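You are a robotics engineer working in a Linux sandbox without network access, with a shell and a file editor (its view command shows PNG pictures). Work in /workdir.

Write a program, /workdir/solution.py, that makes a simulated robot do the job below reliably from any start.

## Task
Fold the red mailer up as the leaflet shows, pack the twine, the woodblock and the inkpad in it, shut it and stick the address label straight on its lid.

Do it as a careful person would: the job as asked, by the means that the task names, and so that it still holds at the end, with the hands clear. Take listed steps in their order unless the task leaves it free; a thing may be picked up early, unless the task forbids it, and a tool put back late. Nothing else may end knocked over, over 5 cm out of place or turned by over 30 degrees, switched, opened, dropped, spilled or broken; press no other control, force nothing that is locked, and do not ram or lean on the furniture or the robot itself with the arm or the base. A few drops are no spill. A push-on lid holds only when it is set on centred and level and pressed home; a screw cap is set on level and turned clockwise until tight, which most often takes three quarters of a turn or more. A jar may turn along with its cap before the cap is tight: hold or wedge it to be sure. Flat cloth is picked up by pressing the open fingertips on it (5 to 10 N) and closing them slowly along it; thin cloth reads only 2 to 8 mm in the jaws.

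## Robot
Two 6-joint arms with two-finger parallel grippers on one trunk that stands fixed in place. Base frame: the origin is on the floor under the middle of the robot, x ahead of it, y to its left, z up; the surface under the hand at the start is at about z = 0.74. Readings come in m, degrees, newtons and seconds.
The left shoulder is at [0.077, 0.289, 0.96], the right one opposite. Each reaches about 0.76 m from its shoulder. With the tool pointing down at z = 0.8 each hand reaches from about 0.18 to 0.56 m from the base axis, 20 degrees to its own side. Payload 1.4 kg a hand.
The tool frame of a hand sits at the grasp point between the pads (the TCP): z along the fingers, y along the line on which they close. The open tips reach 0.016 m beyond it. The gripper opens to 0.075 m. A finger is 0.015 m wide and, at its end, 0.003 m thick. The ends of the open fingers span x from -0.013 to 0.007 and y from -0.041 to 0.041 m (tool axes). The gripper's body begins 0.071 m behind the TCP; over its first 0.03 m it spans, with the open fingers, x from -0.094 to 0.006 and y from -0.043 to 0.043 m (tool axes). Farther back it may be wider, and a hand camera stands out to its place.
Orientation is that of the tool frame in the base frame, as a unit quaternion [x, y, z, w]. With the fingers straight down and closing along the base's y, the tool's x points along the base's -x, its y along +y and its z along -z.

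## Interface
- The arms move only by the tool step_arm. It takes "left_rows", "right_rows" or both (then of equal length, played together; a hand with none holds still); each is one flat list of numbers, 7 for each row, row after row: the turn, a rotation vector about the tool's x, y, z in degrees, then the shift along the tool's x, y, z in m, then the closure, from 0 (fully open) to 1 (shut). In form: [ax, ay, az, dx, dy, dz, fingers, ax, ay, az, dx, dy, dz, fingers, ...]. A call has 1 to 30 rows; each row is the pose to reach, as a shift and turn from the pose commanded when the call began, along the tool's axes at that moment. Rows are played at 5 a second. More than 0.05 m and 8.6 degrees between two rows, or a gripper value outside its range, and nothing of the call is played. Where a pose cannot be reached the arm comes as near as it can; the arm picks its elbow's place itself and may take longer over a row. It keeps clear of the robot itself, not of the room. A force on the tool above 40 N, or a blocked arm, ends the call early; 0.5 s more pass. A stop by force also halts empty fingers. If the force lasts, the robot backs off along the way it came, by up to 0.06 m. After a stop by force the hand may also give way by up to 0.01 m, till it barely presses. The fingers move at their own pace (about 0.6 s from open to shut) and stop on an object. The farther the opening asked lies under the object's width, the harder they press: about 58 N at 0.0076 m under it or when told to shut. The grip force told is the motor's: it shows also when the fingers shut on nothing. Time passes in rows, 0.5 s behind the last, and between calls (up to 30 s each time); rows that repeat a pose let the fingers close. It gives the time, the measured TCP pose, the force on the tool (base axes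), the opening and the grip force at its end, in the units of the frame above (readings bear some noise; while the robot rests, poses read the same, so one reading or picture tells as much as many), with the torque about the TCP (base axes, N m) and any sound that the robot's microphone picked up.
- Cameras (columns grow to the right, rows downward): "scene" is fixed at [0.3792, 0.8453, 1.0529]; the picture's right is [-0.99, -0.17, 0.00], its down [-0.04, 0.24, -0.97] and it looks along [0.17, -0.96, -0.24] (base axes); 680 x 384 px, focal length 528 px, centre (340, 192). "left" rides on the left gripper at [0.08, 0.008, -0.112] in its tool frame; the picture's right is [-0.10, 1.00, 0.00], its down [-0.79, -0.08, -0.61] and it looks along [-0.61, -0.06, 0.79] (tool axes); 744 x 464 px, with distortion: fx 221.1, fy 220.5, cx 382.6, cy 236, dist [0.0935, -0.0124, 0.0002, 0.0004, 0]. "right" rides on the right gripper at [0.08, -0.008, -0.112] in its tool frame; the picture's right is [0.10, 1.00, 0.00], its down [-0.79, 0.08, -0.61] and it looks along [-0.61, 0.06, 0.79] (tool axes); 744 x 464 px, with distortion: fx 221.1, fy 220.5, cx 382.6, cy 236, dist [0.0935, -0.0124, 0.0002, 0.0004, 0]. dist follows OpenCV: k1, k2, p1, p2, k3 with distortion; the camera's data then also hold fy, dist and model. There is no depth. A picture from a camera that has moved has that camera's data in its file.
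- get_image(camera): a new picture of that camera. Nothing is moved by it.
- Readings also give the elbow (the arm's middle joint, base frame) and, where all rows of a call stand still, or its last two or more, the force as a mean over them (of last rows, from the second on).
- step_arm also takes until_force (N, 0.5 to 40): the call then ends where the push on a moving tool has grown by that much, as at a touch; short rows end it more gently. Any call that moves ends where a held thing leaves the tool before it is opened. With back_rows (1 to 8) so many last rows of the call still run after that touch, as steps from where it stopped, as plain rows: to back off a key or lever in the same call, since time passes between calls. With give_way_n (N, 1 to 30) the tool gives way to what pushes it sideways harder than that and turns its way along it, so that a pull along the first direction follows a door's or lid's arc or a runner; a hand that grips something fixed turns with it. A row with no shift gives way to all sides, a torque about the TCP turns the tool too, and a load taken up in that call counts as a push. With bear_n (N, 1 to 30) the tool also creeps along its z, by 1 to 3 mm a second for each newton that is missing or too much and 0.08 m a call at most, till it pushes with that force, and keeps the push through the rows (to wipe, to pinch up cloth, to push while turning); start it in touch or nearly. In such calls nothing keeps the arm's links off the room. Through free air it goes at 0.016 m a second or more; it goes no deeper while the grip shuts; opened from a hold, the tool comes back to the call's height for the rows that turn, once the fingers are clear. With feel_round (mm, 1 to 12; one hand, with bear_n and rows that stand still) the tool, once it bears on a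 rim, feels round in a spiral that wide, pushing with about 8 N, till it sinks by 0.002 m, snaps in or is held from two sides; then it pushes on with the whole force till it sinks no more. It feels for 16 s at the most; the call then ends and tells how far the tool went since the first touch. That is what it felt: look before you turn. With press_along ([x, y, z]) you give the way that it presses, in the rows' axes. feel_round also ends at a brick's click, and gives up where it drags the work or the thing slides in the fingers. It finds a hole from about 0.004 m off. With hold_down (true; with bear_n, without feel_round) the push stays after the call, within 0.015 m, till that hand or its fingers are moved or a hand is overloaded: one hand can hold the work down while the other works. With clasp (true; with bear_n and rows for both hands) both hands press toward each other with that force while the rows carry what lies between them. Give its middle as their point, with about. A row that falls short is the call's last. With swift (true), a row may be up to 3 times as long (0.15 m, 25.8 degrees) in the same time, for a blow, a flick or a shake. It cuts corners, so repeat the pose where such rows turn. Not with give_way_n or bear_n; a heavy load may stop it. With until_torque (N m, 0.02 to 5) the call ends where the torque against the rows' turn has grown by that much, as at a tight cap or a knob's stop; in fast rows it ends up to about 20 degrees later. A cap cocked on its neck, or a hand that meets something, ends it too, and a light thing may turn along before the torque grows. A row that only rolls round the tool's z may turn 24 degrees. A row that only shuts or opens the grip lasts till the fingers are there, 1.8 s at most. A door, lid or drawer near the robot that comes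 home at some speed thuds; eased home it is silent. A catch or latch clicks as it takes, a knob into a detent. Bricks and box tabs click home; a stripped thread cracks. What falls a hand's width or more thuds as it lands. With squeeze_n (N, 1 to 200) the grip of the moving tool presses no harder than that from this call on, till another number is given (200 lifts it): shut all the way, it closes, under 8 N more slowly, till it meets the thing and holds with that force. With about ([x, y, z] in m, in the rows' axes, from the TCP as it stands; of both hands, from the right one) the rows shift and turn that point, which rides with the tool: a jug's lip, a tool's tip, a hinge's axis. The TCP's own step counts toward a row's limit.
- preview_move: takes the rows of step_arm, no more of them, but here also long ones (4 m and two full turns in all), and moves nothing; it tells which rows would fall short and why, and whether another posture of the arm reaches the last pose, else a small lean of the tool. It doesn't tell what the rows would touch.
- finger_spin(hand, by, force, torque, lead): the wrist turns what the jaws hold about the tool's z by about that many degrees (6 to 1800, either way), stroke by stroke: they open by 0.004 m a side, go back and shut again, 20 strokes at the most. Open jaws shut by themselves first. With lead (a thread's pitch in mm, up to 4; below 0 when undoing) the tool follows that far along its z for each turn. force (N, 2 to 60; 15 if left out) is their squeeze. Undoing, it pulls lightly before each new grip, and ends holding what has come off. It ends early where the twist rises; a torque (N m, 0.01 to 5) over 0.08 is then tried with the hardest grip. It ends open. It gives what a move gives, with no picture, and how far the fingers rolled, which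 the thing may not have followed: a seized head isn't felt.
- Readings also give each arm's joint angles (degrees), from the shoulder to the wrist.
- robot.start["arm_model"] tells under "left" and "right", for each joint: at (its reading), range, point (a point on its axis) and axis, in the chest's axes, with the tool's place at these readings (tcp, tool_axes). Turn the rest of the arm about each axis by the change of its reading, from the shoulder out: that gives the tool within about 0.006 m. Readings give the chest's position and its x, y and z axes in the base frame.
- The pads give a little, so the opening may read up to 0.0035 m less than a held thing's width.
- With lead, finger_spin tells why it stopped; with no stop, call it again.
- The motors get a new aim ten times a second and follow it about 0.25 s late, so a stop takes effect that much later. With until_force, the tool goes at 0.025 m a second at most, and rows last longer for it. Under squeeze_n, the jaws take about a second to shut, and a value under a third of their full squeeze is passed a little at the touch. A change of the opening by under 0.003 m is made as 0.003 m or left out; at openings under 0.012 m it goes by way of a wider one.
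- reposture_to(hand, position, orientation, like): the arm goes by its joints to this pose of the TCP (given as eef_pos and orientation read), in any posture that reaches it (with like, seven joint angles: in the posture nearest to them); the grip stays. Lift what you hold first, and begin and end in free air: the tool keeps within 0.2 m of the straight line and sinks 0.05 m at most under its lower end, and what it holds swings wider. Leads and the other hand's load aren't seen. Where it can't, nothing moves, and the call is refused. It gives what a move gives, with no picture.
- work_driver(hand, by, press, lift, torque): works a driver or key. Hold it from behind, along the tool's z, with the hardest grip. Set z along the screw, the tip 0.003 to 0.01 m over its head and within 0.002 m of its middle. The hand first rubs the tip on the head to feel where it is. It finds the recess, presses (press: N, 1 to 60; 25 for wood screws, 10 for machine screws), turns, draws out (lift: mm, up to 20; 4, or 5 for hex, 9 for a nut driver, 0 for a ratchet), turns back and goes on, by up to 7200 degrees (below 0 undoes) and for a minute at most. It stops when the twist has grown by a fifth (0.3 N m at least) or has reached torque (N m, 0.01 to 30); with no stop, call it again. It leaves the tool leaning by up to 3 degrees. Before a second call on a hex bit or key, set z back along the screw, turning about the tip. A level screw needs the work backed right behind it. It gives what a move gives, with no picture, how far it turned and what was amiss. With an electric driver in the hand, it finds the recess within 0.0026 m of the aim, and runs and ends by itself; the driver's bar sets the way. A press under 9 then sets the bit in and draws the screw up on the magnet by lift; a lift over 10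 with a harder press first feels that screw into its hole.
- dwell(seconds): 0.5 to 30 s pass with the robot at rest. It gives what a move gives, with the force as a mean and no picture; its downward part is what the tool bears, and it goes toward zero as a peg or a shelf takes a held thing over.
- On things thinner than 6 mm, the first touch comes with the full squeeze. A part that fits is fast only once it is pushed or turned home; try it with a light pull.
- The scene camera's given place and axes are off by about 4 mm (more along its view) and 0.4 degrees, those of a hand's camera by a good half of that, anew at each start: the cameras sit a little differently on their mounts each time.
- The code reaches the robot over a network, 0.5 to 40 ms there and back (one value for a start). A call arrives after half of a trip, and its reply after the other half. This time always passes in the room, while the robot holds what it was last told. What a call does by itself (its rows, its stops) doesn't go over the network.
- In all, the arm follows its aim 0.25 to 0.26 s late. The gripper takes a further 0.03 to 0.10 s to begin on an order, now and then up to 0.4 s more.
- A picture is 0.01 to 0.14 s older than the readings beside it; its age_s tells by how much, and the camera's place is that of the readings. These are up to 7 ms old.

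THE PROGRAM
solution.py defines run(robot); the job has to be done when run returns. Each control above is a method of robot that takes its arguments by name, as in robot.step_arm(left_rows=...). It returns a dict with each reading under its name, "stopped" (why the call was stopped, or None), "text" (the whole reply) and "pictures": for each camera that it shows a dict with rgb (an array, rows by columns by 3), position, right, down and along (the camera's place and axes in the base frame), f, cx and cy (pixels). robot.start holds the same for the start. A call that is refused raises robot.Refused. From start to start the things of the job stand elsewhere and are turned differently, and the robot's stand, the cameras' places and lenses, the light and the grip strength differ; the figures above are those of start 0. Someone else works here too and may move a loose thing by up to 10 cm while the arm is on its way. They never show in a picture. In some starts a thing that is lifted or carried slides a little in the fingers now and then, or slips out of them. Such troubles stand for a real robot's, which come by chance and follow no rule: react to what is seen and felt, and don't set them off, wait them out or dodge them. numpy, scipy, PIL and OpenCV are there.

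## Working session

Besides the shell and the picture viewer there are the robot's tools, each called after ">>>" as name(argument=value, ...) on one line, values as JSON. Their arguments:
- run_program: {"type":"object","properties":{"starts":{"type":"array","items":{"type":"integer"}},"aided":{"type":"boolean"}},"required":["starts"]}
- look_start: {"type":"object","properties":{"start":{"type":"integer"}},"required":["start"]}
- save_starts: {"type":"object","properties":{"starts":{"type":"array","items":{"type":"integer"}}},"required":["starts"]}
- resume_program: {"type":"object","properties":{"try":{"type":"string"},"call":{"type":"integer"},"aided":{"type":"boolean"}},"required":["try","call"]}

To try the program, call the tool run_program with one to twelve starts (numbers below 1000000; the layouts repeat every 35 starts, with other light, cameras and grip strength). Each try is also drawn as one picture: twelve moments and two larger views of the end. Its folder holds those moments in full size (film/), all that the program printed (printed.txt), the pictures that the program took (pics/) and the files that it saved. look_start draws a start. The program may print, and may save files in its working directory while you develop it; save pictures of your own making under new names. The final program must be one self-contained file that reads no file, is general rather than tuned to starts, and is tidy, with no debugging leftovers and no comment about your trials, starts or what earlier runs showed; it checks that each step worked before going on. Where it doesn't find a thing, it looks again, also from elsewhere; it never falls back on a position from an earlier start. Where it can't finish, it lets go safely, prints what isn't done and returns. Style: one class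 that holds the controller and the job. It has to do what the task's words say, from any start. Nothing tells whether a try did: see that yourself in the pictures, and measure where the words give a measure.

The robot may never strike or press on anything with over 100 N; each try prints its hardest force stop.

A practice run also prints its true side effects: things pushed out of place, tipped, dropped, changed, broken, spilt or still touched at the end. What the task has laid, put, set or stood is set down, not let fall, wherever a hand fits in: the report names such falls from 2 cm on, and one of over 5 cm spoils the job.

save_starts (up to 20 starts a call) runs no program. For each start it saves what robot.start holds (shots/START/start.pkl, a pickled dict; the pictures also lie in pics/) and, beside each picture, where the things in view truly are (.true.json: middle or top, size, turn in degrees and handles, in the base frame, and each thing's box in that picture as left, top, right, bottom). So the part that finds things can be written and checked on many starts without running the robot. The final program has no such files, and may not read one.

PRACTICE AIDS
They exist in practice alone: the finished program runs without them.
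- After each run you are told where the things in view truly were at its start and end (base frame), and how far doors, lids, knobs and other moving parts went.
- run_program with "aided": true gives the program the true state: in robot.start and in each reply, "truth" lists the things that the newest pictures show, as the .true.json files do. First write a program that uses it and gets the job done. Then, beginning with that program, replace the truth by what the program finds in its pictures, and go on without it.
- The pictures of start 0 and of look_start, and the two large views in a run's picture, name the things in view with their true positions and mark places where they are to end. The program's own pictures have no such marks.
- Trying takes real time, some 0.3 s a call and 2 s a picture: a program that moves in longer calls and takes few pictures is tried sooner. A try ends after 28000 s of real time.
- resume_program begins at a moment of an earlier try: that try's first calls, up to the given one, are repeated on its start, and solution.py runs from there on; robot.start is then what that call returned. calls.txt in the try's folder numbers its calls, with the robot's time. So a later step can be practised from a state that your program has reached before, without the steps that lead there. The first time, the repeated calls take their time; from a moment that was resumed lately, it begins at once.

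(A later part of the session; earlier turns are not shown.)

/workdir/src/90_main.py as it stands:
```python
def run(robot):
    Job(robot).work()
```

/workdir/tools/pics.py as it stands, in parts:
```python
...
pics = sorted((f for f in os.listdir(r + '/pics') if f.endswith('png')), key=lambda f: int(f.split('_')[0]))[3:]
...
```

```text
truly, at the end (base frame, m): address label middle [0.443, -0.037, 0.799], turned -71.0 degrees; label feeder middle [0.392, -0.305, 0.777], turned -83.0 degrees; red mailer right wall top middle [0.468, -0.097, 0.799], turned to 93.0 degrees (shut 90.0, open 0.0); red mailer left wall top middle [0.41, 0.063, 0.799], turned to 92.4 degrees (shut 90.0, open 0.0); folded red t-shirt middle [0.395, -0.545, 0.771], turned -89.0 degrees; red mailer right outer wall middle [0.469, -0.1, 0.771], turned to 89.5 degrees (shut 90.0, open 0.0); folded red t-shirt middle [0.405, -0.54, 0.75], turned -91.0 degrees; red mailer left outer wall middle [0.409, 0.066, 0.771], turned to 89.5 degrees (shut 90.0, open 0.0); red mailer right inner wall middle [0.467, -0.094, 0.771], turned to 86.3 degrees (shut 90.0, open 0.0); red mailer right lid wing middle [0.464, -0.085, 0.776], turned to 102.0 degrees (shut 90.0, open 0.0); red mailer left inner wall middle [0.412, 0.059, 0.771], turned to 86.9 degrees (shut 90.0, open 0.0); red mailer left lid wing middle [0.415, 0.051, 0.776], turned to 103.2 degrees (shut 90.0, open 0.0); red mailer front wall middle [0.386, -0.036, 0.77], turned to 89.4 degrees (shut 90.0, open 0.0); red mailer tuck flap middle [0.389, -0.035, 0.769], turned to 88.0 degrees (shut 90.0, open 0.0); red mailer lid middle [0.44, -0.017, 0.797], turned to 91.5 degrees (shut 90.0, open 0.0); red mailer back wall middle [0.492, 0.002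, 0.771], turned to 90.9 degrees (shut 90.0, open 0.0)
truly, parts that move: red mailer right back ear turns from 90 (shut) to 0 (open) degrees: 0 at the start, -42.8 to 160.5 on the way, 89.5 at the end; red mailer right lid wing turns from 90 (shut) to 0 (open) degrees: 0 at the start, -1.3 to 172 on the way, 102 at the end; red mailer back wall turns from 90 (shut) to 0 (open) degrees: -0 at the start, -0.1 to 152.3 on the way, 90.9 at the end; red mailer lid turns from 90 (shut) to 0 (open) degrees: -0 at the start, -36.3 to 91.5 on the way, 91.5 at the end; red mailer right outer wall turns from 90 (shut) to 0 (open) degrees: -0 at the start, -0 to 90.5 on the way, 89.5 at the end; red mailer right front ear turns from 90 (shut) to 0 (open) degrees: -0 at the start, -46.1 to 164.6 on the way, 89.5 at the end; red mailer right wall top turns from 90 (shut) to 0 (open) degrees: -0 at the start, -0.2 to 98.9 on the way, 93 at the end; red mailer right inner wall turns from 90 (shut) to 0 (open) degrees: -0 at the start, -0 to 102.7 on the way, 86.3 at the end

start 728: the program ran to its end; ended at 833 s after 514 calls; force stops 0; side effects: none; picture: runs/123_start728/film.png
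truly, at the start (base frame, m): red mailer middle [0.441, -0.16, 0.741], turned -82.0 degrees; twine middle [0.634, 0.035, 0.749], turned 131.0 degrees; red mailer inside top [0.445, -0.159, 0.743], turned -82.0 degrees; woodblock middle [0.477, 0.134, 0.749], turned 166.0 degrees; inkpad middle [0.361, 0.178, 0.749], turned -108.0 degrees; address label middle [0.54, -0.388, 0.815], turned -119.0 degrees; red mailer front wall middle [0.357, -0.172, 0.741], turned to 0.0 degrees (shut 90.0, open 0.0); red mailer right front ear middle [0.374, -0.28, 0.741], turned to -0.0 degrees (shut 90.0, open 0.0); red mailer left inner wall middle [0.415, 0.02, 0.741], turned to 0.0 degrees (shut 90.0, open 0.0); red mailer left front ear middle [0.342, -0.063, 0.741], turned to -0.0 degrees (shut 90.0, open 0.0); red mailer left wall top middle [0.42, -0.011, 0.741], turned to 0.0 degrees (shut 90.0, open 0.0); red mailer right outer wall middle [0.458, -0.276, 0.741], turned to -0.0 degrees (shut 90.0, open 0.0); red mailer right wall top middle [0.463, -0.308, 0.741], turned to 0.0 degrees (shut 90.0, open 0.0); red mailer left outer wall middle [0.424, -0.043, 0.741], turned to -0.0 degrees (shut 90.0, open 0.0); red mailer right inner wall middle [0.468, -0.339, 0.741], turned to 0.0 degrees (shut 90.0, open 0.0); red mailer back wall middle [0.526, -0.147, 0.741], turned to -0.0 degrees (shut 90.0, open 0.0)
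truly, at the end (base frame, m): address label middle [0.448, -0.015, 0.799], turned -68.0 degrees; red mailer left wall top middle [0.404, 0.08, 0.8], turned to 86.0 degrees (shut 90.0, open 0.0); red mailer left outer wall middle [0.403, 0.083, 0.771], turned to 89.5 degrees (shut 90.0, open 0.0); red mailer left inner wall middle [0.406, 0.076, 0.771], turned to 93.3 degrees (shut 90.0, open 0.0); red mailer right wall top middle [0.469, -0.078, 0.8], turned to 86.1 degrees (shut 90.0, open 0.0); red mailer left lid wing middle [0.41, 0.068, 0.776], turned to 103.2 degrees (shut 90.0, open 0.0); red mailer right outer wall middle [0.471, -0.081, 0.771], turned to 89.5 degrees (shut 90.0, open 0.0); label feeder middle [0.578, -0.41, 0.777], turned -119.0 degrees; red mailer right inner wall middle [0.468, -0.074, 0.771], turned to 93.2 degrees (shut 90.0, open 0.0); red mailer right lid wing middle [0.465, -0.066, 0.776], turned to 102.0 degrees (shut 90.0, open 0.0); red mailer front wall middle [0.384, -0.021, 0.77], turned to 89.4 degrees (shut 90.0, open 0.0); red mailer tuck flap middle [0.387, -0.019, 0.769], turned to 88.1 degrees (shut 90.0, open 0.0); red mailer lid middle [0.438, 0.001, 0.797], turned to 91.5 degrees (shut 90.0, open 0.0); red mailer back wall middle [0.489, 0.022, 0.771], turned to 90.9 degrees (shut 90.0, open 0.0)
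truly, parts that move: red mailer front wall turns from 90 (shut) to 0 (open) degrees: 0 at the start, 0 to 155 on the way, 89.4 at the end; red mailer right front ear turns from 90 (shut) to 0 (open) degrees: -0 at the start, -51.3 to 166.2 on the way, 89.5 at the end; red mailer left inner wall turns from 90 (shut) to 0 (open) degrees: 0 at the start, 0 to 111.2 on the way, 93.3 at the end; red mailer left front ear turns from 90 (shut) to 0 (open) degrees: -0 at the start, -51.3 to 167 on the way, 89.5 at the end; red mailer left wall top turns from 90 (shut) to 0 (open) degrees: 0 at the start, 0 to 99.1 on the way, 86 at the end; red mailer right outer wall turns from 90 (shut) to 0 (open) degrees: -0 at the start, -0 to 90.4 on the way, 89.5 at the end; red mailer right wall top turns from 90 (shut) to 0 (open) degrees: 0 at the start, 0 to 99.3 on the way, 86.1 at the end; red mailer left outer wall turns from 90 (shut) to 0 (open) degrees: -0 at the start, -0 to 90.5 on the way, 89.5 at the end

start 729: the program ran to its end; ended at 832 s after 503 calls; force stops 0; side effects: none; picture: runs/123_start729/film.png
truly, at the start (base frame, m): red mailer middle [0.411, 0.034, 0.741], turned -65.0 degrees; twine middle [0.315, 0.319, 0.749], turned -155.0 degrees; red mailer inside top [0.414, 0.036, 0.743], turned -65.0 degrees; woodblock middle [0.558, 0.348, 0.749], turned -114.0 degrees; inkpad middle [0.402, 0.289, 0.749], turned -105.0 degrees; address label middle [0.397, -0.34, 0.815], turned -68.0 degrees; red mailer left inner wall middle [0.334, 0.199, 0.741], turned to 0.0 degrees (shut 90.0, open 0.0); red mailer left wall top middle [0.347, 0.17, 0.741], turned to 0.0 degrees (shut 90.0, open 0.0); red mailer front wall middle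 [0.333, -0.002, 0.741], turned to 0.0 degrees (shut 90.0, open 0.0); red mailer left outer wall middle [0.361, 0.141, 0.741], turned to -0.0 degrees (shut 90.0, open 0.0); red mailer right front ear middle [0.381, -0.101, 0.741], turned to -0.0 degrees (shut 90.0, open 0.0); red mailer left back ear middle [0.441, 0.169, 0.741], turned to 0.0 degrees (shut 90.0, open 0.0); red mailer left front ear middle [0.288, 0.098, 0.741], turned to -0.0 degrees (shut 90.0, open 0.0); red mailer right outer wall middle [0.46, -0.072, 0.741], turned to -0.0 degrees (shut 90.0, open 0.0); red mailer left lid wing middle [0.524, 0.195, 0.741], turned to 0.0 degrees (shut 90.0, open 0.0); red mailer right wall top middle [0.474, -0.102, 0.741], turned to 0.0 degrees (shut 90.0, open 0.0)
truly, at the end (base frame, m): red mailer middle [0.433, 0.002, 0.741], turned -53.0 degrees; address label middle [0.442, -0.012, 0.799], turned -53.0 degrees; label feeder middle [0.437, -0.324, 0.777], turned -68.0 degrees; red mailer left wall top middle [0.382, 0.07, 0.8], turned to 88.6 degrees (shut 90.0, open 0.0); red mailer left outer wall middle [0.38, 0.073, 0.771], turned to 89.5 degrees (shut 90.0, open 0.0); red mailer left inner wall middle [0.384, 0.067, 0.771], turned to 90.7 degrees (shut 90.0, open 0.0); red mailer left lid wing middle [0.39, 0.06, 0.776], turned to 103.2 degrees (shut 90.0, open 0.0); red mailer right front ear middle [0.459, -0.085, 0.769], turned to 89.5 degrees (shut 90.0, open 0.0); red mailer right wall top middle [0.484, -0.066, 0.8], turned to 87.2 degrees (shut 90.0, open 0.0); red mailer front wall middle [0.388, -0.032, 0.77], turned to 89.4 degrees (shut 90.0, open 0.0); red mailer tuck flap middle [0.39, -0.03, 0.769], turned to 88.0 degrees (shut 90.0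, open 0.0); red mailer right outer wall middle [0.486, -0.069, 0.771], turned to 89.5 degrees (shut 90.0, open 0.0); red mailer right inner wall middle [0.482, -0.063, 0.771], turned to 92.1 degrees (shut 90.0, open 0.0); red mailer right lid wing middle [0.477, -0.056, 0.776], turned to 102.1 degrees (shut 90.0, open 0.0); folded red t-shirt middle [0.445, -0.595, 0.771], turned -89.0 degrees; red mailer lid middle [0.434, 0.002, 0.797], turned to 91.5 degrees (shut 90.0, open 0.0)
truly, parts that move: red mailer left inner wall turns from 90 (shut) to 0 (open) degrees: 0 at the start, 0 to 107.7 on the way, 90.7 at the end; red mailer left wall top turns from 90 (shut) to 0 (open) degrees: 0 at the start, 0 to 99.2 on the way, 88.6 at the end; red mailer front wall turns from 90 (shut) to 0 (open) degrees: 0 at the start, 0 to 153.9 on the way, 89.4 at the end; red mailer left outer wall turns from 90 (shut) to 0 (open) degrees: -0 at the start, -0 to 90.5 on the way, 89.5 at the end; red mailer right front ear turns from 90 (shut) to 0 (open) degrees: -0 at the start, -47.6 to 158.6 on the way, 89.5 at the end; red mailer left back ear turns from 90 (shut) to 0 (open) degrees: 0 at the start, -48.4 to 172 on the way, 89.5 at the end; red mailer left front ear turns from 90 (shut) to 0 (open) degrees: -0 at the start, -47.6 to 165.7 on the way, 89.5 at the end; red mailer right outer wall turns from 90 (shut) to 0 (open) degrees: -0 at the start, -0 to 90.4 on the way, 89.5 at the end

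start 730: the program ran to its end; ended at 836 s after 523 calls; force stops 0; side effects: none; picture: runs/123_start730/film.png
truly, at the start (base frame, m): red mailer middle [0.467, -0.101, 0.741], turned 160.0 degrees; twine middle [0.611, 0.224, 0.749], turned -46.0 degrees; red mailer inside top [0.466, -0.105, 0.743], turned 160.0 degrees; woodblock middle [0.297, 0.094, 0.749], turned -105.0 degrees; inkpad middle [0.461, 0.079, 0.749], turned -75.0 degrees; address label middle [0.597, -0.316, 0.815], turned -93.0 degrees; red mailer right lid wing middle [0.317, -0.228, 0.741], turned to 0.0 degrees (shut 90.0, open 0.0); red mailer right back ear middle [0.335, -0.143, 0.741], turned to 0.0 degrees (shut 90.0, open 0.0); red mailer lid middle [0.409, -0.261, 0.741], turned to -0.0 degrees (shut 90.0, open 0.0); red mailer back wall middle [0.438, -0.182, 0.741], turned to -0.0 degrees (shut 90.0, open 0.0); red mailer right outer wall middle [0.357, -0.061, 0.741], turned to -0.0 degrees (shut 90.0, open 0.0); red mailer tuck flap middle [0.382, -0.336, 0.741], turned to -0.0 degrees (shut 90.0, open 0.0); red mailer right wall top middle [0.327, -0.05, 0.741], turned to 0.0 degrees (shut 90.0, open 0.0); red mailer right front ear middle [0.393, 0.015, 0.741], turned to -0.0 degrees (shut 90.0, open 0.0); red mailer right inner wall middle [0.297, -0.039, 0.741], turned to 0.0 degrees (shut 90.0, open 0.0); red mailer left lid wing middle [0.501, -0.295, 0.741], turned to 0.0 degrees (shut 90.0, open 0.0)
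truly, at the end (base frame, m): address label middle [0.444, -0.013, 0.799], turned -54.0 degrees; red mailer left wall top middle [0.383, 0.067, 0.8], turned to 88.9 degrees (shut 90.0, open 0.0); red mailer left outer wall middle [0.381, 0.069, 0.771], turned to 89.5 degrees (shut 90.0, open 0.0); red mailer left inner wall middle [0.385, 0.063, 0.771], turned to 90.4 degrees (shut 90.0, open 0.0); red mailer left lid wing middle [0.391, 0.056, 0.776], turned to 103.2 degrees (shut 90.0, open 0.0); red mailer right wall top middle [0.483, -0.071, 0.799], turned to 93.2 degrees (shut 90.0, open 0.0); red mailer front wall middle [0.387, -0.036, 0.77], turned to 89.4 degrees (shut 90.0, open 0.0); red mailer tuck flap middle [0.39, -0.034, 0.769], turned to 88.0 degrees (shut 90.0, open 0.0); red mailer right outer wall middle [0.485, -0.074, 0.771], turned to 89.5 degrees (shut 90.0, open 0.0); red mailer right inner wall middle [0.481, -0.068, 0.771], turned to 86.1 degrees (shut 90.0, open 0.0); red mailer right lid wing middle [0.476, -0.06, 0.776], turned to 102.1 degrees (shut 90.0, open 0.0); label feeder middle [0.64, -0.319, 0.777], turned -93.0 degrees; red mailer lid middle [0.434, -0.002, 0.797], turned to 91.5 degrees (shut 90.0, open 0.0); red mailer back wall middle [0.478, 0.031, 0.771], turned to 90.9 degrees (shut 90.0, open 0.0); folded red t-shirt middle [0.445, -0.695, 0.771], turned -89.0 degrees; folded red t-shirt middle [0.455, -0.691, 0.75], turned -91.0 degrees
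truly, parts that move: red mailer right lid wing turns from 90 (shut) to 0 (open) degrees: 0 at the start, -1.2 to 172 on the way, 102.1 at the end; red mailer right back ear turns from 90 (shut) to 0 (open) degrees: 0 at the start, -40.2 to 160.1 on the way, 89.5 at the end; red mailer lid turns from 90 (shut) to 0 (open) degrees: -0 at the start, -35.1 to 91.5 on the way, 91.5 at the end; red mailer back wall turns from 90 (shut) to 0 (open) degrees: -0 at the start, -0.1 to 151.6 on the way, 90.9 at the end; red mailer right outer wall turns from 90 (shut) to 0 (open) degrees: -0 at the start, -0 to 90.4 on the way, 89.5 at the end; red mailer tuck flap turns from 90 (shut) to 0 (open) degrees: -0 at the start, -18.9 to 116 on the way, 88 at the end; red mailer right wall top turns from 90 (shut) to 0 (open) degrees: 0 at the start, -0.1 to 99.3 on the way, 93.2 at the end; red mailer right front ear turns from 90 (shut) to 0 (open) degrees: -0 at the start, -48.2 to 160.7 on the way, 89.5 at the end

start 731: the program ran to its end; ended at 888 s after 541 calls; force stops 0; side effects: none; picture: runs/123_start731/film.png
truly, at the start (base frame, m): red mailer middle [0.368, -0.042, 0.741], turned -108.0 degrees; twine middle [0.278, 0.303, 0.749], turned 108.0 degrees; red mailer inside top [0.371, -0.044, 0.743], turned -108.0 degrees; woodblock middle [0.547, 0.119, 0.749], turned 161.0 degrees; inkpad middle [0.644, 0.29, 0.749], turned -36.0 degrees; address label middle [0.449, -0.354, 0.815], turned -50.0 degrees; red mailer right outer wall middle [0.331, -0.154, 0.741], turned to -0.0 degrees (shut 90.0, open 0.0); red mailer right front ear middle [0.253, -0.12, 0.741], turned to -0.0 degrees (shut 90.0, open 0.0); red mailer right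 wall top middle [0.321, -0.185, 0.741], turned to 0.0 degrees (shut 90.0, open 0.0); red mailer right inner wall middle [0.311, -0.215, 0.741], turned to 0.0 degrees (shut 90.0, open 0.0); red mailer front wall middle [0.287, -0.016, 0.741], turned to 0.0 degrees (shut 90.0, open 0.0); red mailer right back ear middle [0.413, -0.173, 0.741], turned to 0.0 degrees (shut 90.0, open 0.0); red mailer back wall middle [0.449, -0.069, 0.741], turned to -0.0 degrees (shut 90.0, open 0.0); red mailer left front ear middle [0.322, 0.088, 0.741], turned to -0.0 degrees (shut 90.0, open 0.0); red mailer right lid wing middle [0.499, -0.189, 0.741], turned to 0.0 degrees (shut 90.0, open 0.0); red mailer left wall top middle [0.415, 0.1, 0.741], turned to 0.0 degrees (shut 90.0, open 0.0)
truly, at the end (base frame, m): red mailer middle [0.43, -0.023, 0.741], turned -55.0 degrees; address label middle [0.44, -0.04, 0.799], turned -55.0 degrees; label feeder middle [0.482, -0.327, 0.777], turned -50.0 degrees; red mailer left wall top middle [0.381, 0.047, 0.8], turned to 89.7 degrees (shut 90.0, open 0.0); red mailer right wall top middle [0.479, -0.093, 0.8], turned to 85.8 degrees (shut 90.0, open 0.0); red mailer left outer wall middle [0.38, 0.049, 0.771], turned to 89.5 degrees (shut 90.0, open 0.0); red mailer front wall middle [0.384, -0.056, 0.77], turned to 89.4 degrees (shut 90.0, open 0.0); red mailer left inner wall middle [0.384, 0.043, 0.771], turned to 89.6 degrees (shut 90.0, open 0.0); red mailer tuck flap middle [0.386, -0.054, 0.769], turned to 88.0 degrees (shut 90.0, open 0.0); red mailer right outer wall middle [0.481, -0.096, 0.771], turned to 89.5 degrees (shut 90.0, open 0.0); red mailer left lid wing middle [0.389, 0.036, 0.776], turned to 103.2 degrees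 (shut 90.0, open 0.0); red mailer right inner wall middle [0.477, -0.09, 0.772], turned to 93.5 degrees (shut 90.0, open 0.0); red mailer right lid wing middle [0.473, -0.082, 0.776], turned to 102.1 degrees (shut 90.0, open 0.0); folded red t-shirt middle [0.395, -0.595, 0.771], turned -89.0 degrees; folded red t-shirt middle [0.405, -0.59, 0.75], turned -91.0 degrees; red mailer lid middle [0.431, -0.023, 0.797], turned to 91.5 degrees (shut 90.0, open 0.0)
truly, parts that move: red mailer right outer wall turns from 90 (shut) to 0 (open) degrees: -0 at the start, -0 to 90.4 on the way, 89.5 at the end; red mailer right front ear turns from 90 (shut) to 0 (open) degrees: -0 at the start, -46 to 160.6 on the way, 89.5 at the end; red mailer right wall top turns from 90 (shut) to 0 (open) degrees: 0 at the start, 0 to 99.5 on the way, 85.8 at the end; red mailer right inner wall turns from 90 (shut) to 0 (open) degrees: 0 at the start, 0 to 109.2 on the way, 93.5 at the end; red mailer front wall turns from 90 (shut) to 0 (open) degrees: 0 at the start, 0 to 153.4 on the way, 89.4 at the end; red mailer right back ear turns from 90 (shut) to 0 (open) degrees: 0 at the start, -56.5 to 167.5 on the way, 89.5 at the end; red mailer back wall turns from 90 (shut) to 0 (open) degrees: -0 at the start, -0.1 to 156 on the way, 90.9 at the end; red mailer left front ear turns from 90 (shut) to 0 (open) degrees: -0 at the start, -46 to 163.7 on the way, 89.5 at the end

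start 732: the program ran to its end; ended at 809 s after 497 calls; force stops 0; side effects: none; picture: runs/123_start732/film.png
truly, at the start (base frame, m): red mailer middle [0.439, -0.083, 0.741], turned -82.0 degrees; twine middle [0.584, 0.236, 0.749], turned -139.0 degrees; red mailer inside top [0.442, -0.083, 0.743], turned -82.0 degrees; woodblock middle [0.378, 0.231, 0.749], turned 100.0 degrees; inkpad middle [0.5, 0.163, 0.749], turned -128.0 degrees; address label middle [0.561, -0.473, 0.815], turned -79.0 degrees; red mailer front wall middle [0.354, -0.096, 0.741], turned to 0.0 degrees (shut 90.0, open 0.0); red mailer right front ear middle [0.371, -0.204, 0.741], turned to -0.0 degrees (shut 90.0, open 0.0); red mailer left front ear middle [0.339, 0.013, 0.741], turned to -0.0 degrees (shut 90.0, open 0.0); red mailer right outer wall middle [0.456, -0.199, 0.741], turned to -0.0 degrees (shut 90.0, open 0.0); red mailer left outer wall middle [0.421, 0.033, 0.741], turned to -0.0 degrees (shut 90.0, open 0.0); red mailer right wall top middle [0.46, -0.231, 0.741], turned to 0.0 degrees (shut 90.0, open 0.0); red mailer left wall top middle [0.417, 0.065, 0.741], turned to 0.0 degrees (shut 90.0, open 0.0); red mailer right inner wall middle [0.465, -0.263, 0.741], turned to 0.0 degrees (shut 90.0, open 0.0); red mailer back wall middle [0.523, -0.071, 0.741], turned to -0.0 degrees (shut 90.0, open 0.0); red mailer left inner wall middle [0.412, 0.097, 0.741], turned to 0.0 degrees (shut 90.0, open 0.0)
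truly, at the end (base frame, m): red mailer middle [0.436, -0.03, 0.741], turned -55.0 degrees; address label middle [0.445, -0.043, 0.799], turned -55.0 degrees; red mailer right front ear middle [0.459, -0.118, 0.769], turned to 89.5 degrees (shut 90.0, open 0.0); red mailer right wall top middle [0.485, -0.1, 0.799], turned to 92.8 degrees (shut 90.0, open 0.0); red mailer front wall middle [0.39, -0.063, 0.77], turned to 89.4 degrees (shut 90.0, open 0.0); red mailer left wall top middle [0.388, 0.04, 0.8], turned to 86.9 degrees (shut 90.0, open 0.0); red mailer tuck flap middle [0.392, -0.061, 0.769], turned to 88.0 degrees (shut 90.0, open 0.0); red mailer right outer wall middle [0.487, -0.103, 0.771], turned to 89.5 degrees (shut 90.0, open 0.0); red mailer right lid wing middle [0.478, -0.089, 0.776], turned to 102.1 degrees (shut 90.0, open 0.0); red mailer right inner wall middle [0.483, -0.097, 0.771], turned to 86.5 degrees (shut 90.0, open 0.0); red mailer left outer wall middle [0.386, 0.042, 0.771], turned to 89.5 degrees (shut 90.0, open 0.0); red mailer left inner wall middle [0.39, 0.037, 0.771], turned to 92.4 degrees (shut 90.0, open 0.0); red mailer left lid wing middle [0.396, 0.029, 0.776], turned to 103.2 degrees (shut 90.0, open 0.0); red mailer lid middle [0.437, -0.03, 0.797], turned to 91.5 degrees (shut 90.0, open 0.0); label feeder middle [0.604, -0.465, 0.777], turned -79.0 degrees; red mailer back wall middle [0.482, 0.002, 0.771], turned to 90.9 degrees (shut 90.0, open 0.0)
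truly, parts that move: red mailer front wall turns from 90 (shut) to 0 (open) degrees: 0 at the start, 0 to 153.3 on the way, 89.4 at the end; red mailer right front ear turns from 90 (shut) to 0 (open) degrees: -0 at the start, -45.6 to 165.6 on the way, 89.5 at the end; red mailer left front ear turns from 90 (shut) to 0 (open) degrees: -0 at the start, -45.6 to 164.4 on the way, 89.5 at the end; red mailer right outer wall turns from 90 (shut) to 0 (open) degrees: -0 at the start, -0 to 90.5 on the way, 89.5 at the end; red mailer left outer wall turns from 90 (shut) to 0 (open) degrees: -0 at the start, -0 to 90.5 on the way, 89.5 at the end; red mailer right wall top turns from 90 (shut) to 0 (open) degrees: 0 at the start, 0 to 99.3 on the way, 92.8 at the end; red mailer left wall top turns from 90 (shut) to 0 (open) degrees: 0 at the start, 0 to 99.1 on the way, 86.9 at the end; red mailer right inner wall turns from 90 (shut) to 0 (open) degrees: 0 at the start, 0 to 110.7 on the way, 86.5 at the end

start 734: the program ran to its end; ended at 851 s after 530 calls; force stops 0; side effects: none; picture: runs/123_start734/film.png
truly, at the start (base frame, m): red mailer middle [0.516, -0.219, 0.741], turned -36.0 degrees; twine middle [0.466, 0.079, 0.749], turned -114.0 degrees; red mailer inside top [0.518, -0.216, 0.743], turned -36.0 degrees; woodblock middle [0.345, 0.054, 0.749], turned 92.0 degrees; inkpad middle [0.404, 0.145, 0.749], turned -178.0 degrees; address label middle [0.316, -0.516, 0.815], turned -77.0 degrees; red mailer left front ear middle [0.377, -0.223, 0.741], turned to -0.0 degrees (shut 90.0, open 0.0); red mailer front wall middle [0.466, -0.288, 0.741], turned to 0.0 degrees (shut 90.0, open 0.0); label feeder middle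 [0.358, -0.506, 0.777], turned -77.0 degrees; red mailer left outer wall middle [0.42, -0.15, 0.741], turned to -0.0 degrees (shut 90.0, open 0.0); red mailer left wall top middle [0.394, -0.131, 0.741], turned to 0.0 degrees (shut 90.0, open 0.0); red mailer left inner wall middle [0.368, -0.113, 0.741], turned to 0.0 degrees (shut 90.0, open 0.0); red mailer right front ear middle [0.555, -0.351, 0.741], turned to -0.0 degrees (shut 90.0, open 0.0); red mailer left back ear middle [0.476, -0.086, 0.741], turned to 0.0 degrees (shut 90.0, open 0.0); red mailer back wall middle [0.566, -0.149, 0.741], turned to -0.0 degrees (shut 90.0, open 0.0); red mailer right outer wall middle [0.611, -0.288, 0.741], turned to -0.0 degrees (shut 90.0, open 0.0)
truly, at the end (base frame, m): address label middle [0.437, -0.023, 0.799], turned -85.0 degrees; label feeder middle [0.358, -0.506, 0.777], turned -77.0 degrees; red mailer left wall top middle [0.43, 0.084, 0.799], turned to 92.2 degrees (shut 90.0, open 0.0); red mailer right wall top middle [0.449, -0.085, 0.8], turned to 85.1 degrees (shut 90.0, open 0.0); red mailer left outer wall middle [0.43, 0.088, 0.771], turned to 89.5 degrees (shut 90.0, open 0.0); red mailer left inner wall middle [0.43, 0.081, 0.771], turned to 87.1 degrees (shut 90.0, open 0.0); red mailer right outer wall middle [0.449, -0.088, 0.771], turned to 89.5 degrees (shut 90.0, open 0.0); red mailer left lid wing middle [0.432, 0.071, 0.776], turned to 103.2 degrees (shut 90.0, open 0.0); red mailer right inner wall middle [0.448, -0.081, 0.772], turned to 94.2 degrees (shut 90.0, open 0.0); red mailer right lid wing middle [0.448, -0.072, 0.776], turned to 102.2 degrees (shut 90.0, open 0.0); red mailer front wall middle [0.383, -0.007, 0.77],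 turned to 89.4 degrees (shut 90.0, open 0.0); red mailer tuck flap middle [0.386, -0.006, 0.769], turned to 88.0 degrees (shut 90.0, open 0.0); red mailer lid middle [0.44, 0.0, 0.797], turned to 91.5 degrees (shut 90.0, open 0.0); red mailer back wall middle [0.495, 0.006, 0.771], turned to 90.9 degrees (shut 90.0, open 0.0)
truly, parts that move: red mailer left front ear turns from 90 (shut) to 0 (open) degrees: -0 at the start, -58.8 to 163.1 on the way, 89.5 at the end; red mailer front wall turns from 90 (shut) to 0 (open) degrees: 0 at the start, 0 to 156.8 on the way, 89.4 at the end; red mailer left outer wall turns from 90 (shut) to 0 (open) degrees: -0 at the start, -0 to 90.5 on the way, 89.5 at the end; red mailer left wall top turns from 90 (shut) to 0 (open) degrees: 0 at the start, 0 to 99 on the way, 92.2 at the end; red mailer left inner wall turns from 90 (shut) to 0 (open) degrees: 0 at the start, 0 to 110.9 on the way, 87.1 at the end; red mailer right front ear turns from 90 (shut) to 0 (open) degrees: -0 at the start, -58.8 to 165.7 on the way, 89.5 at the end; red mailer left back ear turns from 90 (shut) to 0 (open) degrees: 0 at the start, -50.4 to 172 on the way, 89.8 at the end; red mailer back wall turns from 90 (shut) to 0 (open) degrees: -0 at the start, -0.1 to 154.1 on the way, 90.9 at the end
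```

```bash
cd /workdir && cmp solution.py bak/final_123.py && echo same && python3 -m py_compile solution.py && wc -l solution.py && ls runs | grep '^123' && ls runs/123_start722 runs/123_start722/film && ls runs/123_start722/pics | head -20 && cat tools/mont.py && grep -nE "open\(|truth|np\.load|imwrite|imread|pickle" solution.py
```

```text
same
2262 solution.py
123_start722
123_start723
123_start724
123_start725
123_start726
123_start727
123_start728
123_start729
123_start730
123_start731
123_start732
123_start734
runs/123_start722:
calls.txt
film
film.png
pics
printed.txt
solution.py

runs/123_start722/film:
00_0s.png
01_34s.png
02_81s.png
03_118s.png
04_141s.png
05_187s.png
06_293s.png
07_411s.png
08_516s.png
09_613s.png
10_685s.png
11_775s.png
000_left.json
000_left.png
000_right.json
000_right.png
000_scene.json
000_scene.png
004_left.json
004_left.png
005_right.json
005_right.png
006_scene.json
006_scene.png
008_left.json
008_left.png
011_left.json
011_left.png
013_left.json
013_left.png
015_left.json
015_left.png
import sys, cv2, numpy as np
out, cols, scale = sys.argv[1], int(sys.argv[2]), float(sys.argv[3])
ims = []
for f in sys.argv[4:]:
    im = cv2.imread(f); im = cv2.resize(im, (int(744*scale), int(464*scale)), interpolation=cv2.INTER_AREA)
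    cv2.putText(im, f.split('/')[-1][:-4], (4, 14), 0, 0.5, (255, 0, 0), 1); ims.append(im)
while len(ims) % cols: ims.append(0*ims[0])
cv2.imwrite(out, np.vstack([np.hstack(ims[i:i+cols]) for i in range(0, len(ims), cols)]))
```

```bash
cd /workdir && cat > /tmp/m.py <<'E'
import glob, cv2, numpy as np, sys
idx=int(sys.argv[1]); out=sys.argv[2]
ims=[]
for d in sorted(glob.glob('runs/123_start*')):
    f=sorted(glob.glob(d+'/film/*.png'))[idx]
    im=cv2.imread(f); h,w=im.shape[:2]
    im=cv2.resize(im,(520,int(520*h/w)),interpolation=cv2.INTER_AREA)
    cv2.putText(im,d[-3:]+' '+f.split('/')[-1][:-4],(4,16),0,0.55,(255,0,0),2); ims.append(im)
cv2.imwrite(out,np.vstack([np.hstack(ims[i:i+4]) for i in range(0,12,4)]))
E
python3 /tmp/m.py 11 /tmp/end.png; python3 /tmp/m.py 8 /tmp/m8.png; for d in runs/123_start*; do echo $d $(ls $d/film | tr '\n' ' '); done; cat tools/pics.py
```

```text
runs/123_start722 00_0s.png 01_34s.png 02_81s.png 03_118s.png 04_141s.png 05_187s.png 06_293s.png 07_411s.png 08_516s.png 09_613s.png 10_685s.png 11_775s.png
runs/123_start723 00_0s.png 01_48s.png 02_101s.png 03_154s.png 04_185s.png 05_217s.png 06_301s.png 07_445s.png 08_524s.png 09_629s.png 10_736s.png 11_847s.png
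runs/123_start724 00_0s.png 01_33s.png 02_98s.png 03_133s.png 04_162s.png 05_194s.png 06_273s.png 07_381s.png 08_517s.png 09_606s.png 10_712s.png 11_826s.png
runs/123_start725 00_0s.png 01_32s.png 02_93s.png 03_138s.png 04_167s.png 05_220s.png 06_306s.png 07_474s.png 08_538s.png 09_633s.png 10_739s.png 11_826s.png
runs/123_start726 00_0s.png 01_36s.png 02_103s.png 03_161s.png 04_206s.png 05_237s.png 06_296s.png 07_417s.png 08_556s.png 09_692s.png 10_781s.png 11_874s.png
runs/123_start727 00_0s.png 01_48s.png 02_104s.png 03_149s.png 04_175s.png 05_229s.png 06_359s.png 07_469s.png 08_574s.png 09_722s.png 10_753s.png 11_849s.png
runs/123_start728 00_0s.png 01_35s.png 02_89s.png 03_131s.png 04_159s.png 05_189s.png 06_294s.png 07_415s.png 08_508s.png 09_612s.png 10_741s.png 11_833s.png
runs/123_start729 00_0s.png 01_36s.png 02_79s.png 03_129s.png 04_157s.png 05_206s.png 06_293s.png 07_412s.png 08_534s.png 09_675s.png 10_746s.png 11_832s.png
runs/123_start730 00_0s.png 01_48s.png 02_95s.png 03_140s.png 04_175s.png 05_233s.png 06_327s.png 07_460s.png 08_542s.png 09_675s.png 10_746s.png 11_836s.png
runs/123_start731 00_0s.png 01_35s.png 02_102s.png 03_142s.png 04_172s.png 05_225s.png 06_313s.png 07_480s.png 08_557s.png 09_659s.png 10_795s.png 11_888s.png
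runs/123_start732 00_0s.png 01_35s.png 02_82s.png 03_135s.png 04_157s.png 05_220s.png 06_313s.png 07_433s.png 08_562s.png 09_697s.png 10_721s.png 11_809s.png
runs/123_start734 00_0s.png 01_45s.png 02_85s.png 03_134s.png 04_163s.png 05_199s.png 06_317s.png 07_421s.png 08_520s.png 09_649s.png 10_752s.png 11_851s.png
import sys, os
r = sys.argv[1]; t0 = float(sys.argv[2]) if len(sys.argv) > 2 else 0; t1 = float(sys.argv[3]) if len(sys.argv) > 3 else 1e9
pics = sorted((f for f in os.listdir(r + '/pics') if f.endswith('png')), key=lambda f: int(f.split('_')[0]))[3:]
k = 0; out = []
for l in open(r + '/calls.txt'):
    n, t, _, name = l.split()[:4]
    s = None
    if name == 'get_image': s = pics[k][:-4] if k < len(pics) else '?'; k += 1
    elif name == 'reposture_to': s = 'STOP'
    if s and t0 <= float(t) <= t1: out.append(f'{n}@{float(t):.0f}:{s}')
print(' '.join(out))
```

View /workdir/runs/123_start722/film.png

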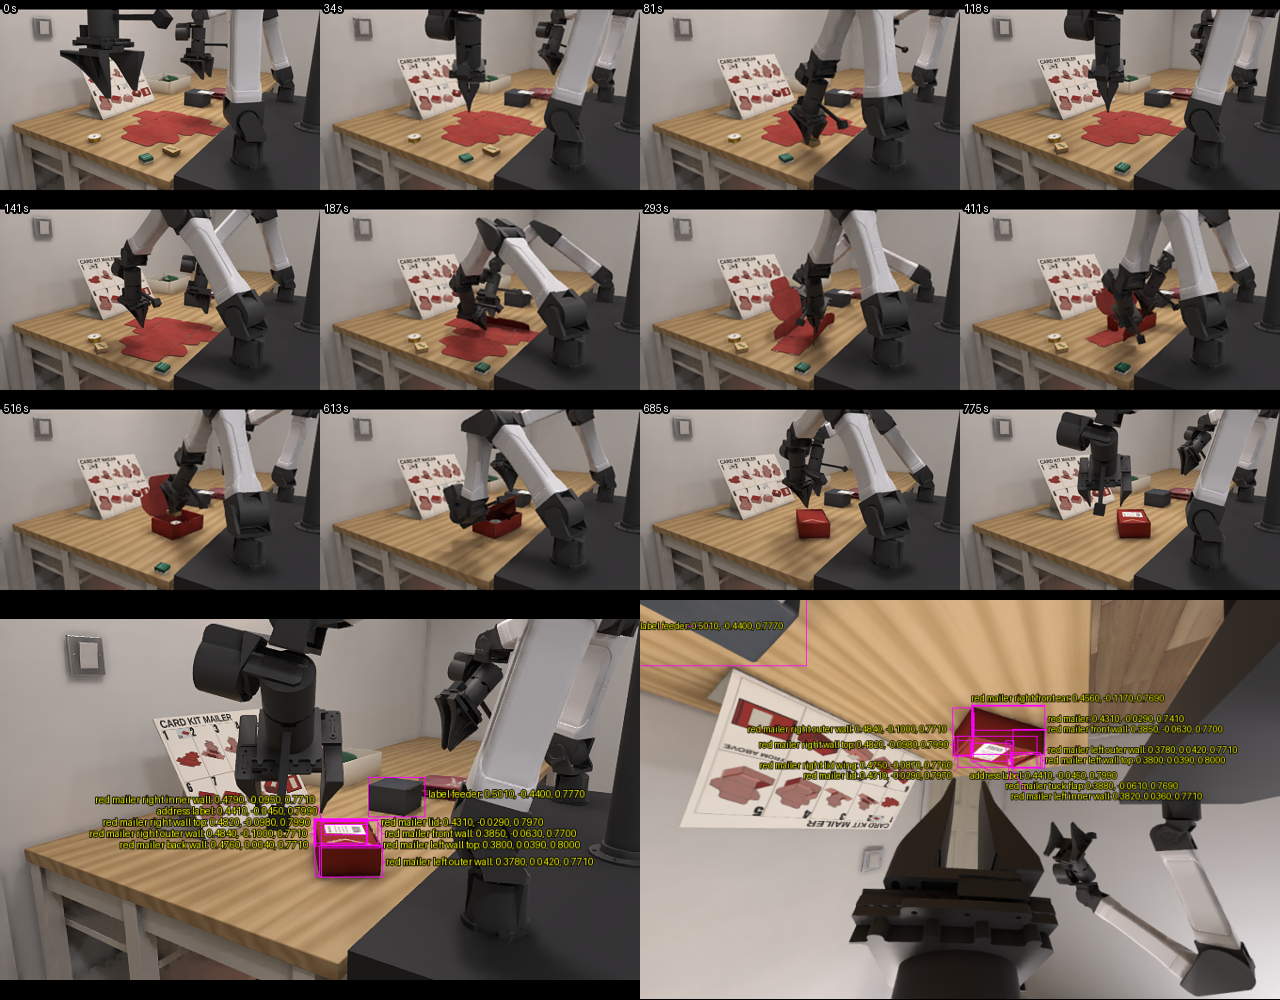

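View /tmp/end.png

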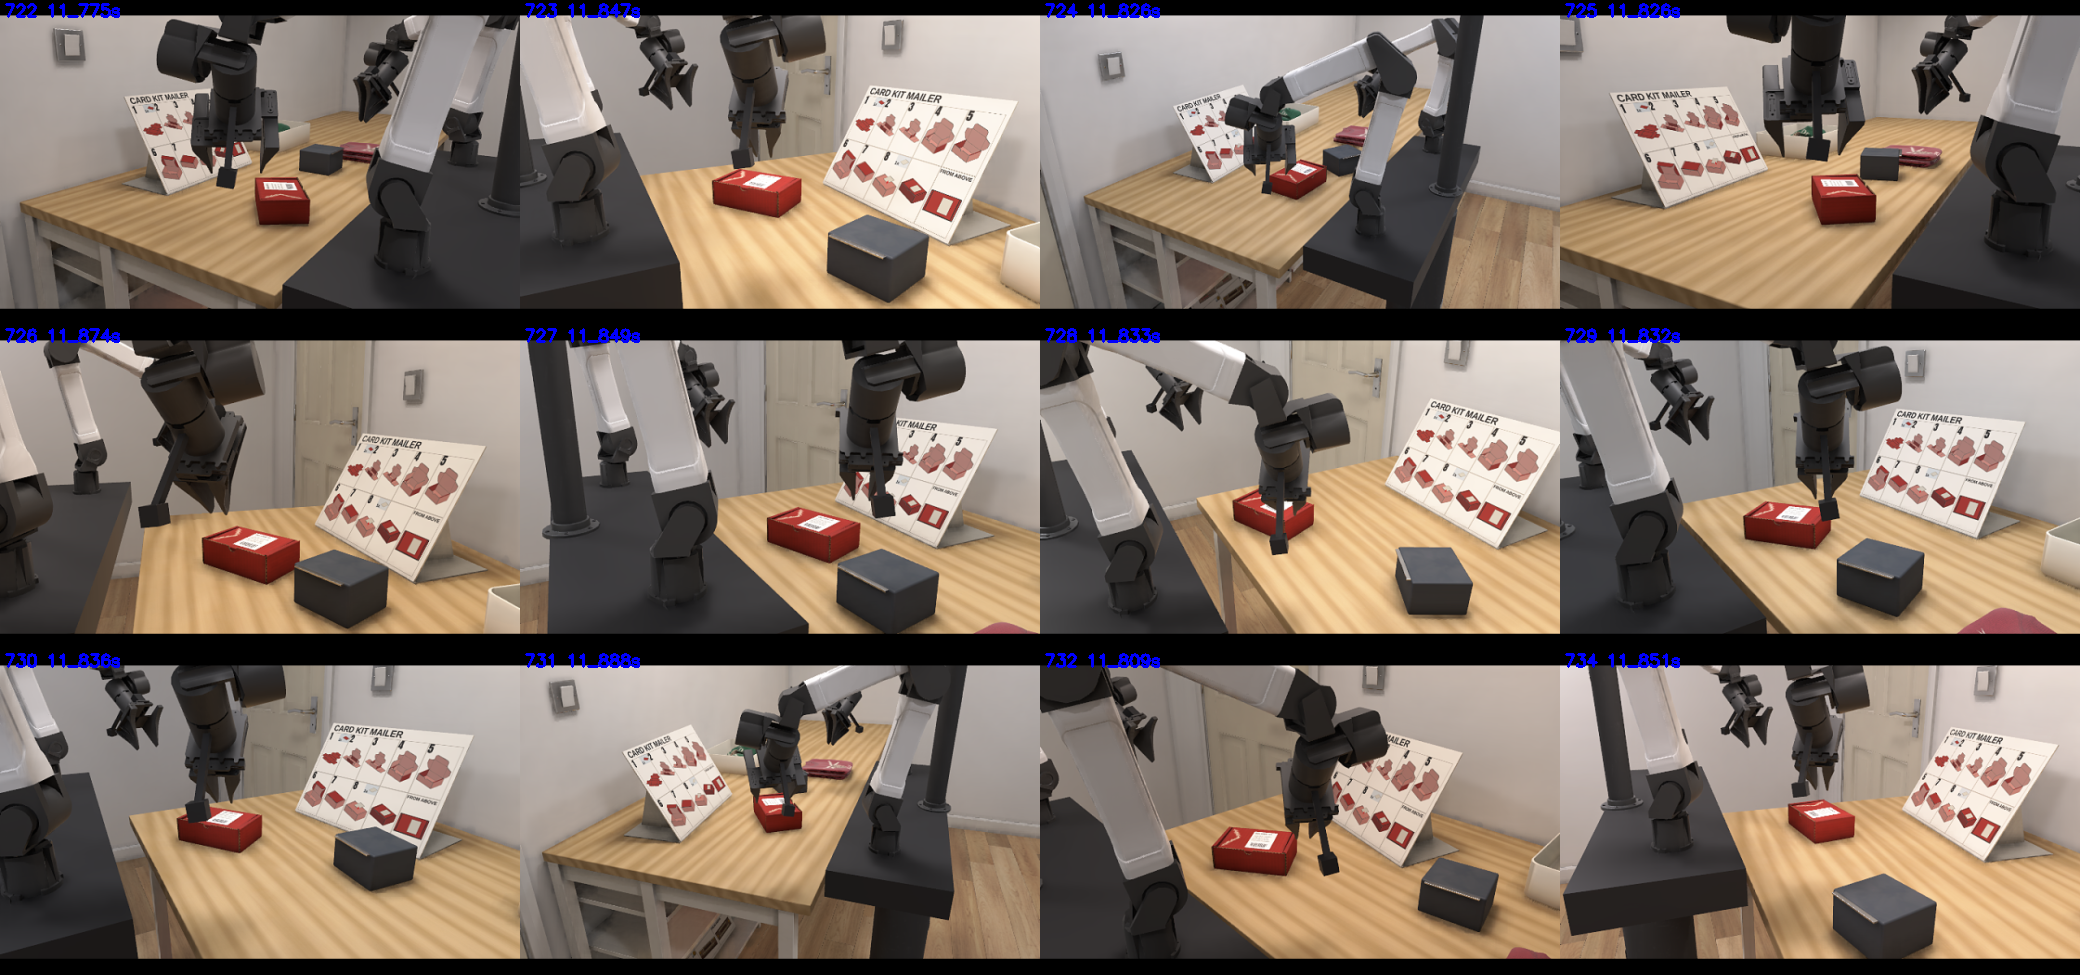

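```bash
cd /workdir && grep -n "def " solution.py | sed -n 1,200p | tail -90; sed -n '/def do_job\|def run(/,+40p' solution.py | head -120; for d in runs/123_start72[23]; do echo $d; python3 tools/pics.py $d 480 680; done
```

```text
1047:    def look(self, *cameras, scan=()):
1066:    def at(self, point, heading=0.0, lean=0.0, tilt=0.0, frame=None):
1073:    def lid(self, angle=None):
1078:    def way(self, vector):
1084:    def watch(self, hand, spot, distance=0.15):
1099:    def flat_panels(self):
1102:    def level(self, place):
1107:    def in_mailer(self, place, half=(0.088, 0.057)):
1111:    def paint_over(self, view, name):
1119:    def spot(self, view, name, centre, half):
1135:    def locate(self, name):
1159:    def rebalance(self, views):
1169:    def survey(self):
1212:    def hold(self, place, turn, lean):
1216:    def best_hold(self, name, place, lean, turns, spare):
1223:    def best_transfer(self, name, goal, headings):
1232:    def spare(self, name):
1236:    def last_look(self, name):
1252:    def drag(self, name, toward):
1278:    def pick_up(self, name, turn, lean):
1292:    def holds(self, name):
1296:    def put_down(self, name, tip):
1307:    def transfer(self, name, turn, lean, goal):
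1324:    def elbow_room(self, name):
1331:    def handy_spot(self, name, room, hands):
1342:    def nearer_spot(self, name):
1351:    def set_aside(self, name, room, *others):
1368:    def bring_near(self, name):
1384:    def pack(self, name):
1386:        def slot():
1411:    def card_room(self, box, outline, shifts=np.zeros((1, 3))):
1417:    def site_balls(self, place, poses):
1421:    def choose_site(self, usual, poses, outline, supports):
1443:    def plan_slide(self, goal):
1468:    def slide(self, path, spots):
1472:        def bearing(hand, point):
1518:    def look_anew(self):
1525:    def lies_at(self, place, slack=1.0):
1529:    def lay_ready(self):
1556:    def pry(self, hand, edge, side, lean, span):
1564:        def station(finger, spot, gap, roll, push=0.0, bear=0.0):
1584:    def behind(self, wall, x, angle, radius, tilt, off=3):
1589:    def recheck(self, *scan, mm=3):
1594:    def looks_rather(self, views, *states):
1600:    def hold_down(self, hand, *station):
1607:    def slip_under(self, hand, x, edge, tilt, height):
1616:    def wall_stroke(self, wall, angles):
1623:    def push_wall(self, hand, wall):
1634:    def raise_front(self):
1664:    def lift_lid(self):
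1682:    def raise_back(self):
1704:    def square_walls(self):
1735:    def grip_card(self, hand, where, gap, back):
1747:    def grip_front(self, hand):
1748:        def where():
1754:    def grip_side(self, hand):
1757:    def shift(self, hand, site, held):
1764:    def leave_box(self, site):
1772:    def stand_by(self, hand):
1776:    def fold_ear(self, hand, wall):
1795:    def straighten_back(self, hand):
1797:        def on_ear(angle, ear):
1813:    def astride(self, x, z, gap, tilt, y=0.0, lean=30.0):
1817:    def past(self, crease, radius, angle, *station):
1821:    def raise_side(self, hand, slant):
1843:    def roll_side(self, hand):
1853:    def prop_back(self):
1862:    def seat(self, hand):
1885:    def fold_side(self, hand, hold):
1905:    def fold_right(self):
1911:    def fold_left(self):
1921:    def on_lid(self, lid, x=56, y=0):
1925:    def at_wing(self, angle, radius, gap, lid, off=4):
1930:    def at_tuck(self, angle, radius, lid, off=3):
1936:    def push_flap(self, hand, pushes):
1945:    def fold_wing(self, hand):
1964:    def fold_wings(self):
1989:    def lead_tuck(self, further):
1997:        def held():
2000:        def lower(angle, tuck):
2022:    def look_at_lid(self):
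2026:    def tuck_in(self):
2045:        def on_top(angle, off=0):
2063:    def on_label(self, label, grip, y, z, gap=0.0):
2069:    def label_spot(self):
2072:    def plan_label(self):
2084:        def laying_room(grip, spot, left_arms):
2105:    def shove_feeder(self, far):
2117:    def take_label(self, grip):
2149:    def lay_label(self, grip, pinched):
def run(robot):
    Job(robot).work()
runs/123_start722
307@488:347_left 308@488:348_right 315@497:355_left 316@498:356_left 317@498:357_right 320@503:360_left 321@504:361_left 322@504:362_right 324@507:364_left 330@516:371_left 331@516:372_right 338@525:379_left 339@526:380_left 340@526:381_right 343@531:384_left 344@531:385_left 345@531:386_right 347@535:388_left 353@546:395_left 354@546:396_right 361@556:403_left 362@557:404_left 363@557:405_right 366@567:408_left 367@567:409_right 371@573:413_left 372@573:414_right 374@581:417_left 375@581:418_right 381@590:424_left 382@590:425_right 384@592:427_left 385@592:428_right 391@606:434_left 392@606:435_right 395@613:439_left 396@613:440_right 406@630:450_left 407@630:451_right 414@639:458_left 415@639:459_right 420@650:465_left 421@650:466_right 424@661:469_right 429@677:474_left 430@678:475_right 431@678:476_scene
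runs/123_start723
311@482:348_left 312@482:349_right 318@498:356_left 319@498:357_right 325@508:363_left 326@508:364_right 343@537:382_left 344@537:383_right 345@537:384_scene 349@548:388_left 350@549:389_left 351@549:390_right 353@556:392_left 359@566:399_left 360@566:400_right 367@574:407_left 368@575:408_left 369@575:409_right 372@581:412_left 373@582:413_left 374@582:414_right 376@585:416_left 382@594:422_left 383@594:423_right 390@603:431_left 391@604:432_left 392@604:433_right 395@609:436_left 396@609:437_left 397@609:438_right 399@612:440_left 405@622:446_left 406@622:447_right 413@632:455_left 414@633:456_left 415@633:457_right 418@643:460_left 419@644:461_right 423@649:465_left 424@649:466_right 426@657:468_left 427@657:469_right 433@666:476_left 434@666:477_right 436@668:479_left 437@668:480_right
```

```bash
cd /workdir && cat > /tmp/m2.py <<'E'
import glob, subprocess, cv2, numpy as np
ims=[]
for d in sorted(glob.glob('runs/123_start*')):
    toks=subprocess.run(['python3','tools/pics.py',d,'400','900'],capture_output=True,text=True).stdout.split()
    P=[(int(t.split('@')[0]),t.split(':')[1]) for t in toks if 'STOP' not in t]
    groups=[]
    for n,s in P:
        if groups and n==groups[-1][-1][0]+1: groups[-1].append((n,s))
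        else: groups.append([(n,s)])
    tri=[g for g in groups if len(g)==3 and not any('scene' in s for _,s in g)]
    g=tri[-1]; print(d,g)
    im=cv2.imread(f'{d}/pics/{g[0][1]}.png')[40:380,120:640].copy()
    cv2.putText(im,d[-3:]+' '+g[0][1],(4,16),0,0.55,(255,0,0),2); ims.append(im)
cv2.imwrite('/tmp/inside.png',np.vstack([np.hstack(ims[i:i+4]) for i in range(0,12,4)]))
E
python3 /tmp/m2.py
```

```text
runs/123_start722 [(475, '522_left'), (476, '523_left'), (477, '524_right')]
runs/123_start723 [(525, '571_left'), (526, '572_left'), (527, '573_right')]
runs/123_start724 [(488, '532_left'), (489, '533_left'), (490, '534_right')]
runs/123_start725 [(496, '543_left'), (497, '544_left'), (498, '545_right')]
runs/123_start726 [(513, '556_left'), (514, '557_left'), (515, '558_right')]
runs/123_start727 [(522, '566_left'), (523, '567_left'), (524, '568_right')]
runs/123_start728 [(508, '555_left'), (509, '556_left'), (510, '557_right')]
runs/123_start729 [(497, '542_left'), (498, '543_left'), (499, '544_right')]
runs/123_start730 [(517, '563_left'), (518, '564_left'), (519, '565_right')]
runs/123_start731 [(534, '580_left'), (535, '581_left'), (536, '582_right')]
runs/123_start732 [(491, '537_left'), (492, '538_left'), (493, '539_right')]
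runs/123_start734 [(524, '572_left'), (525, '573_left'), (526, '574_right')]
```

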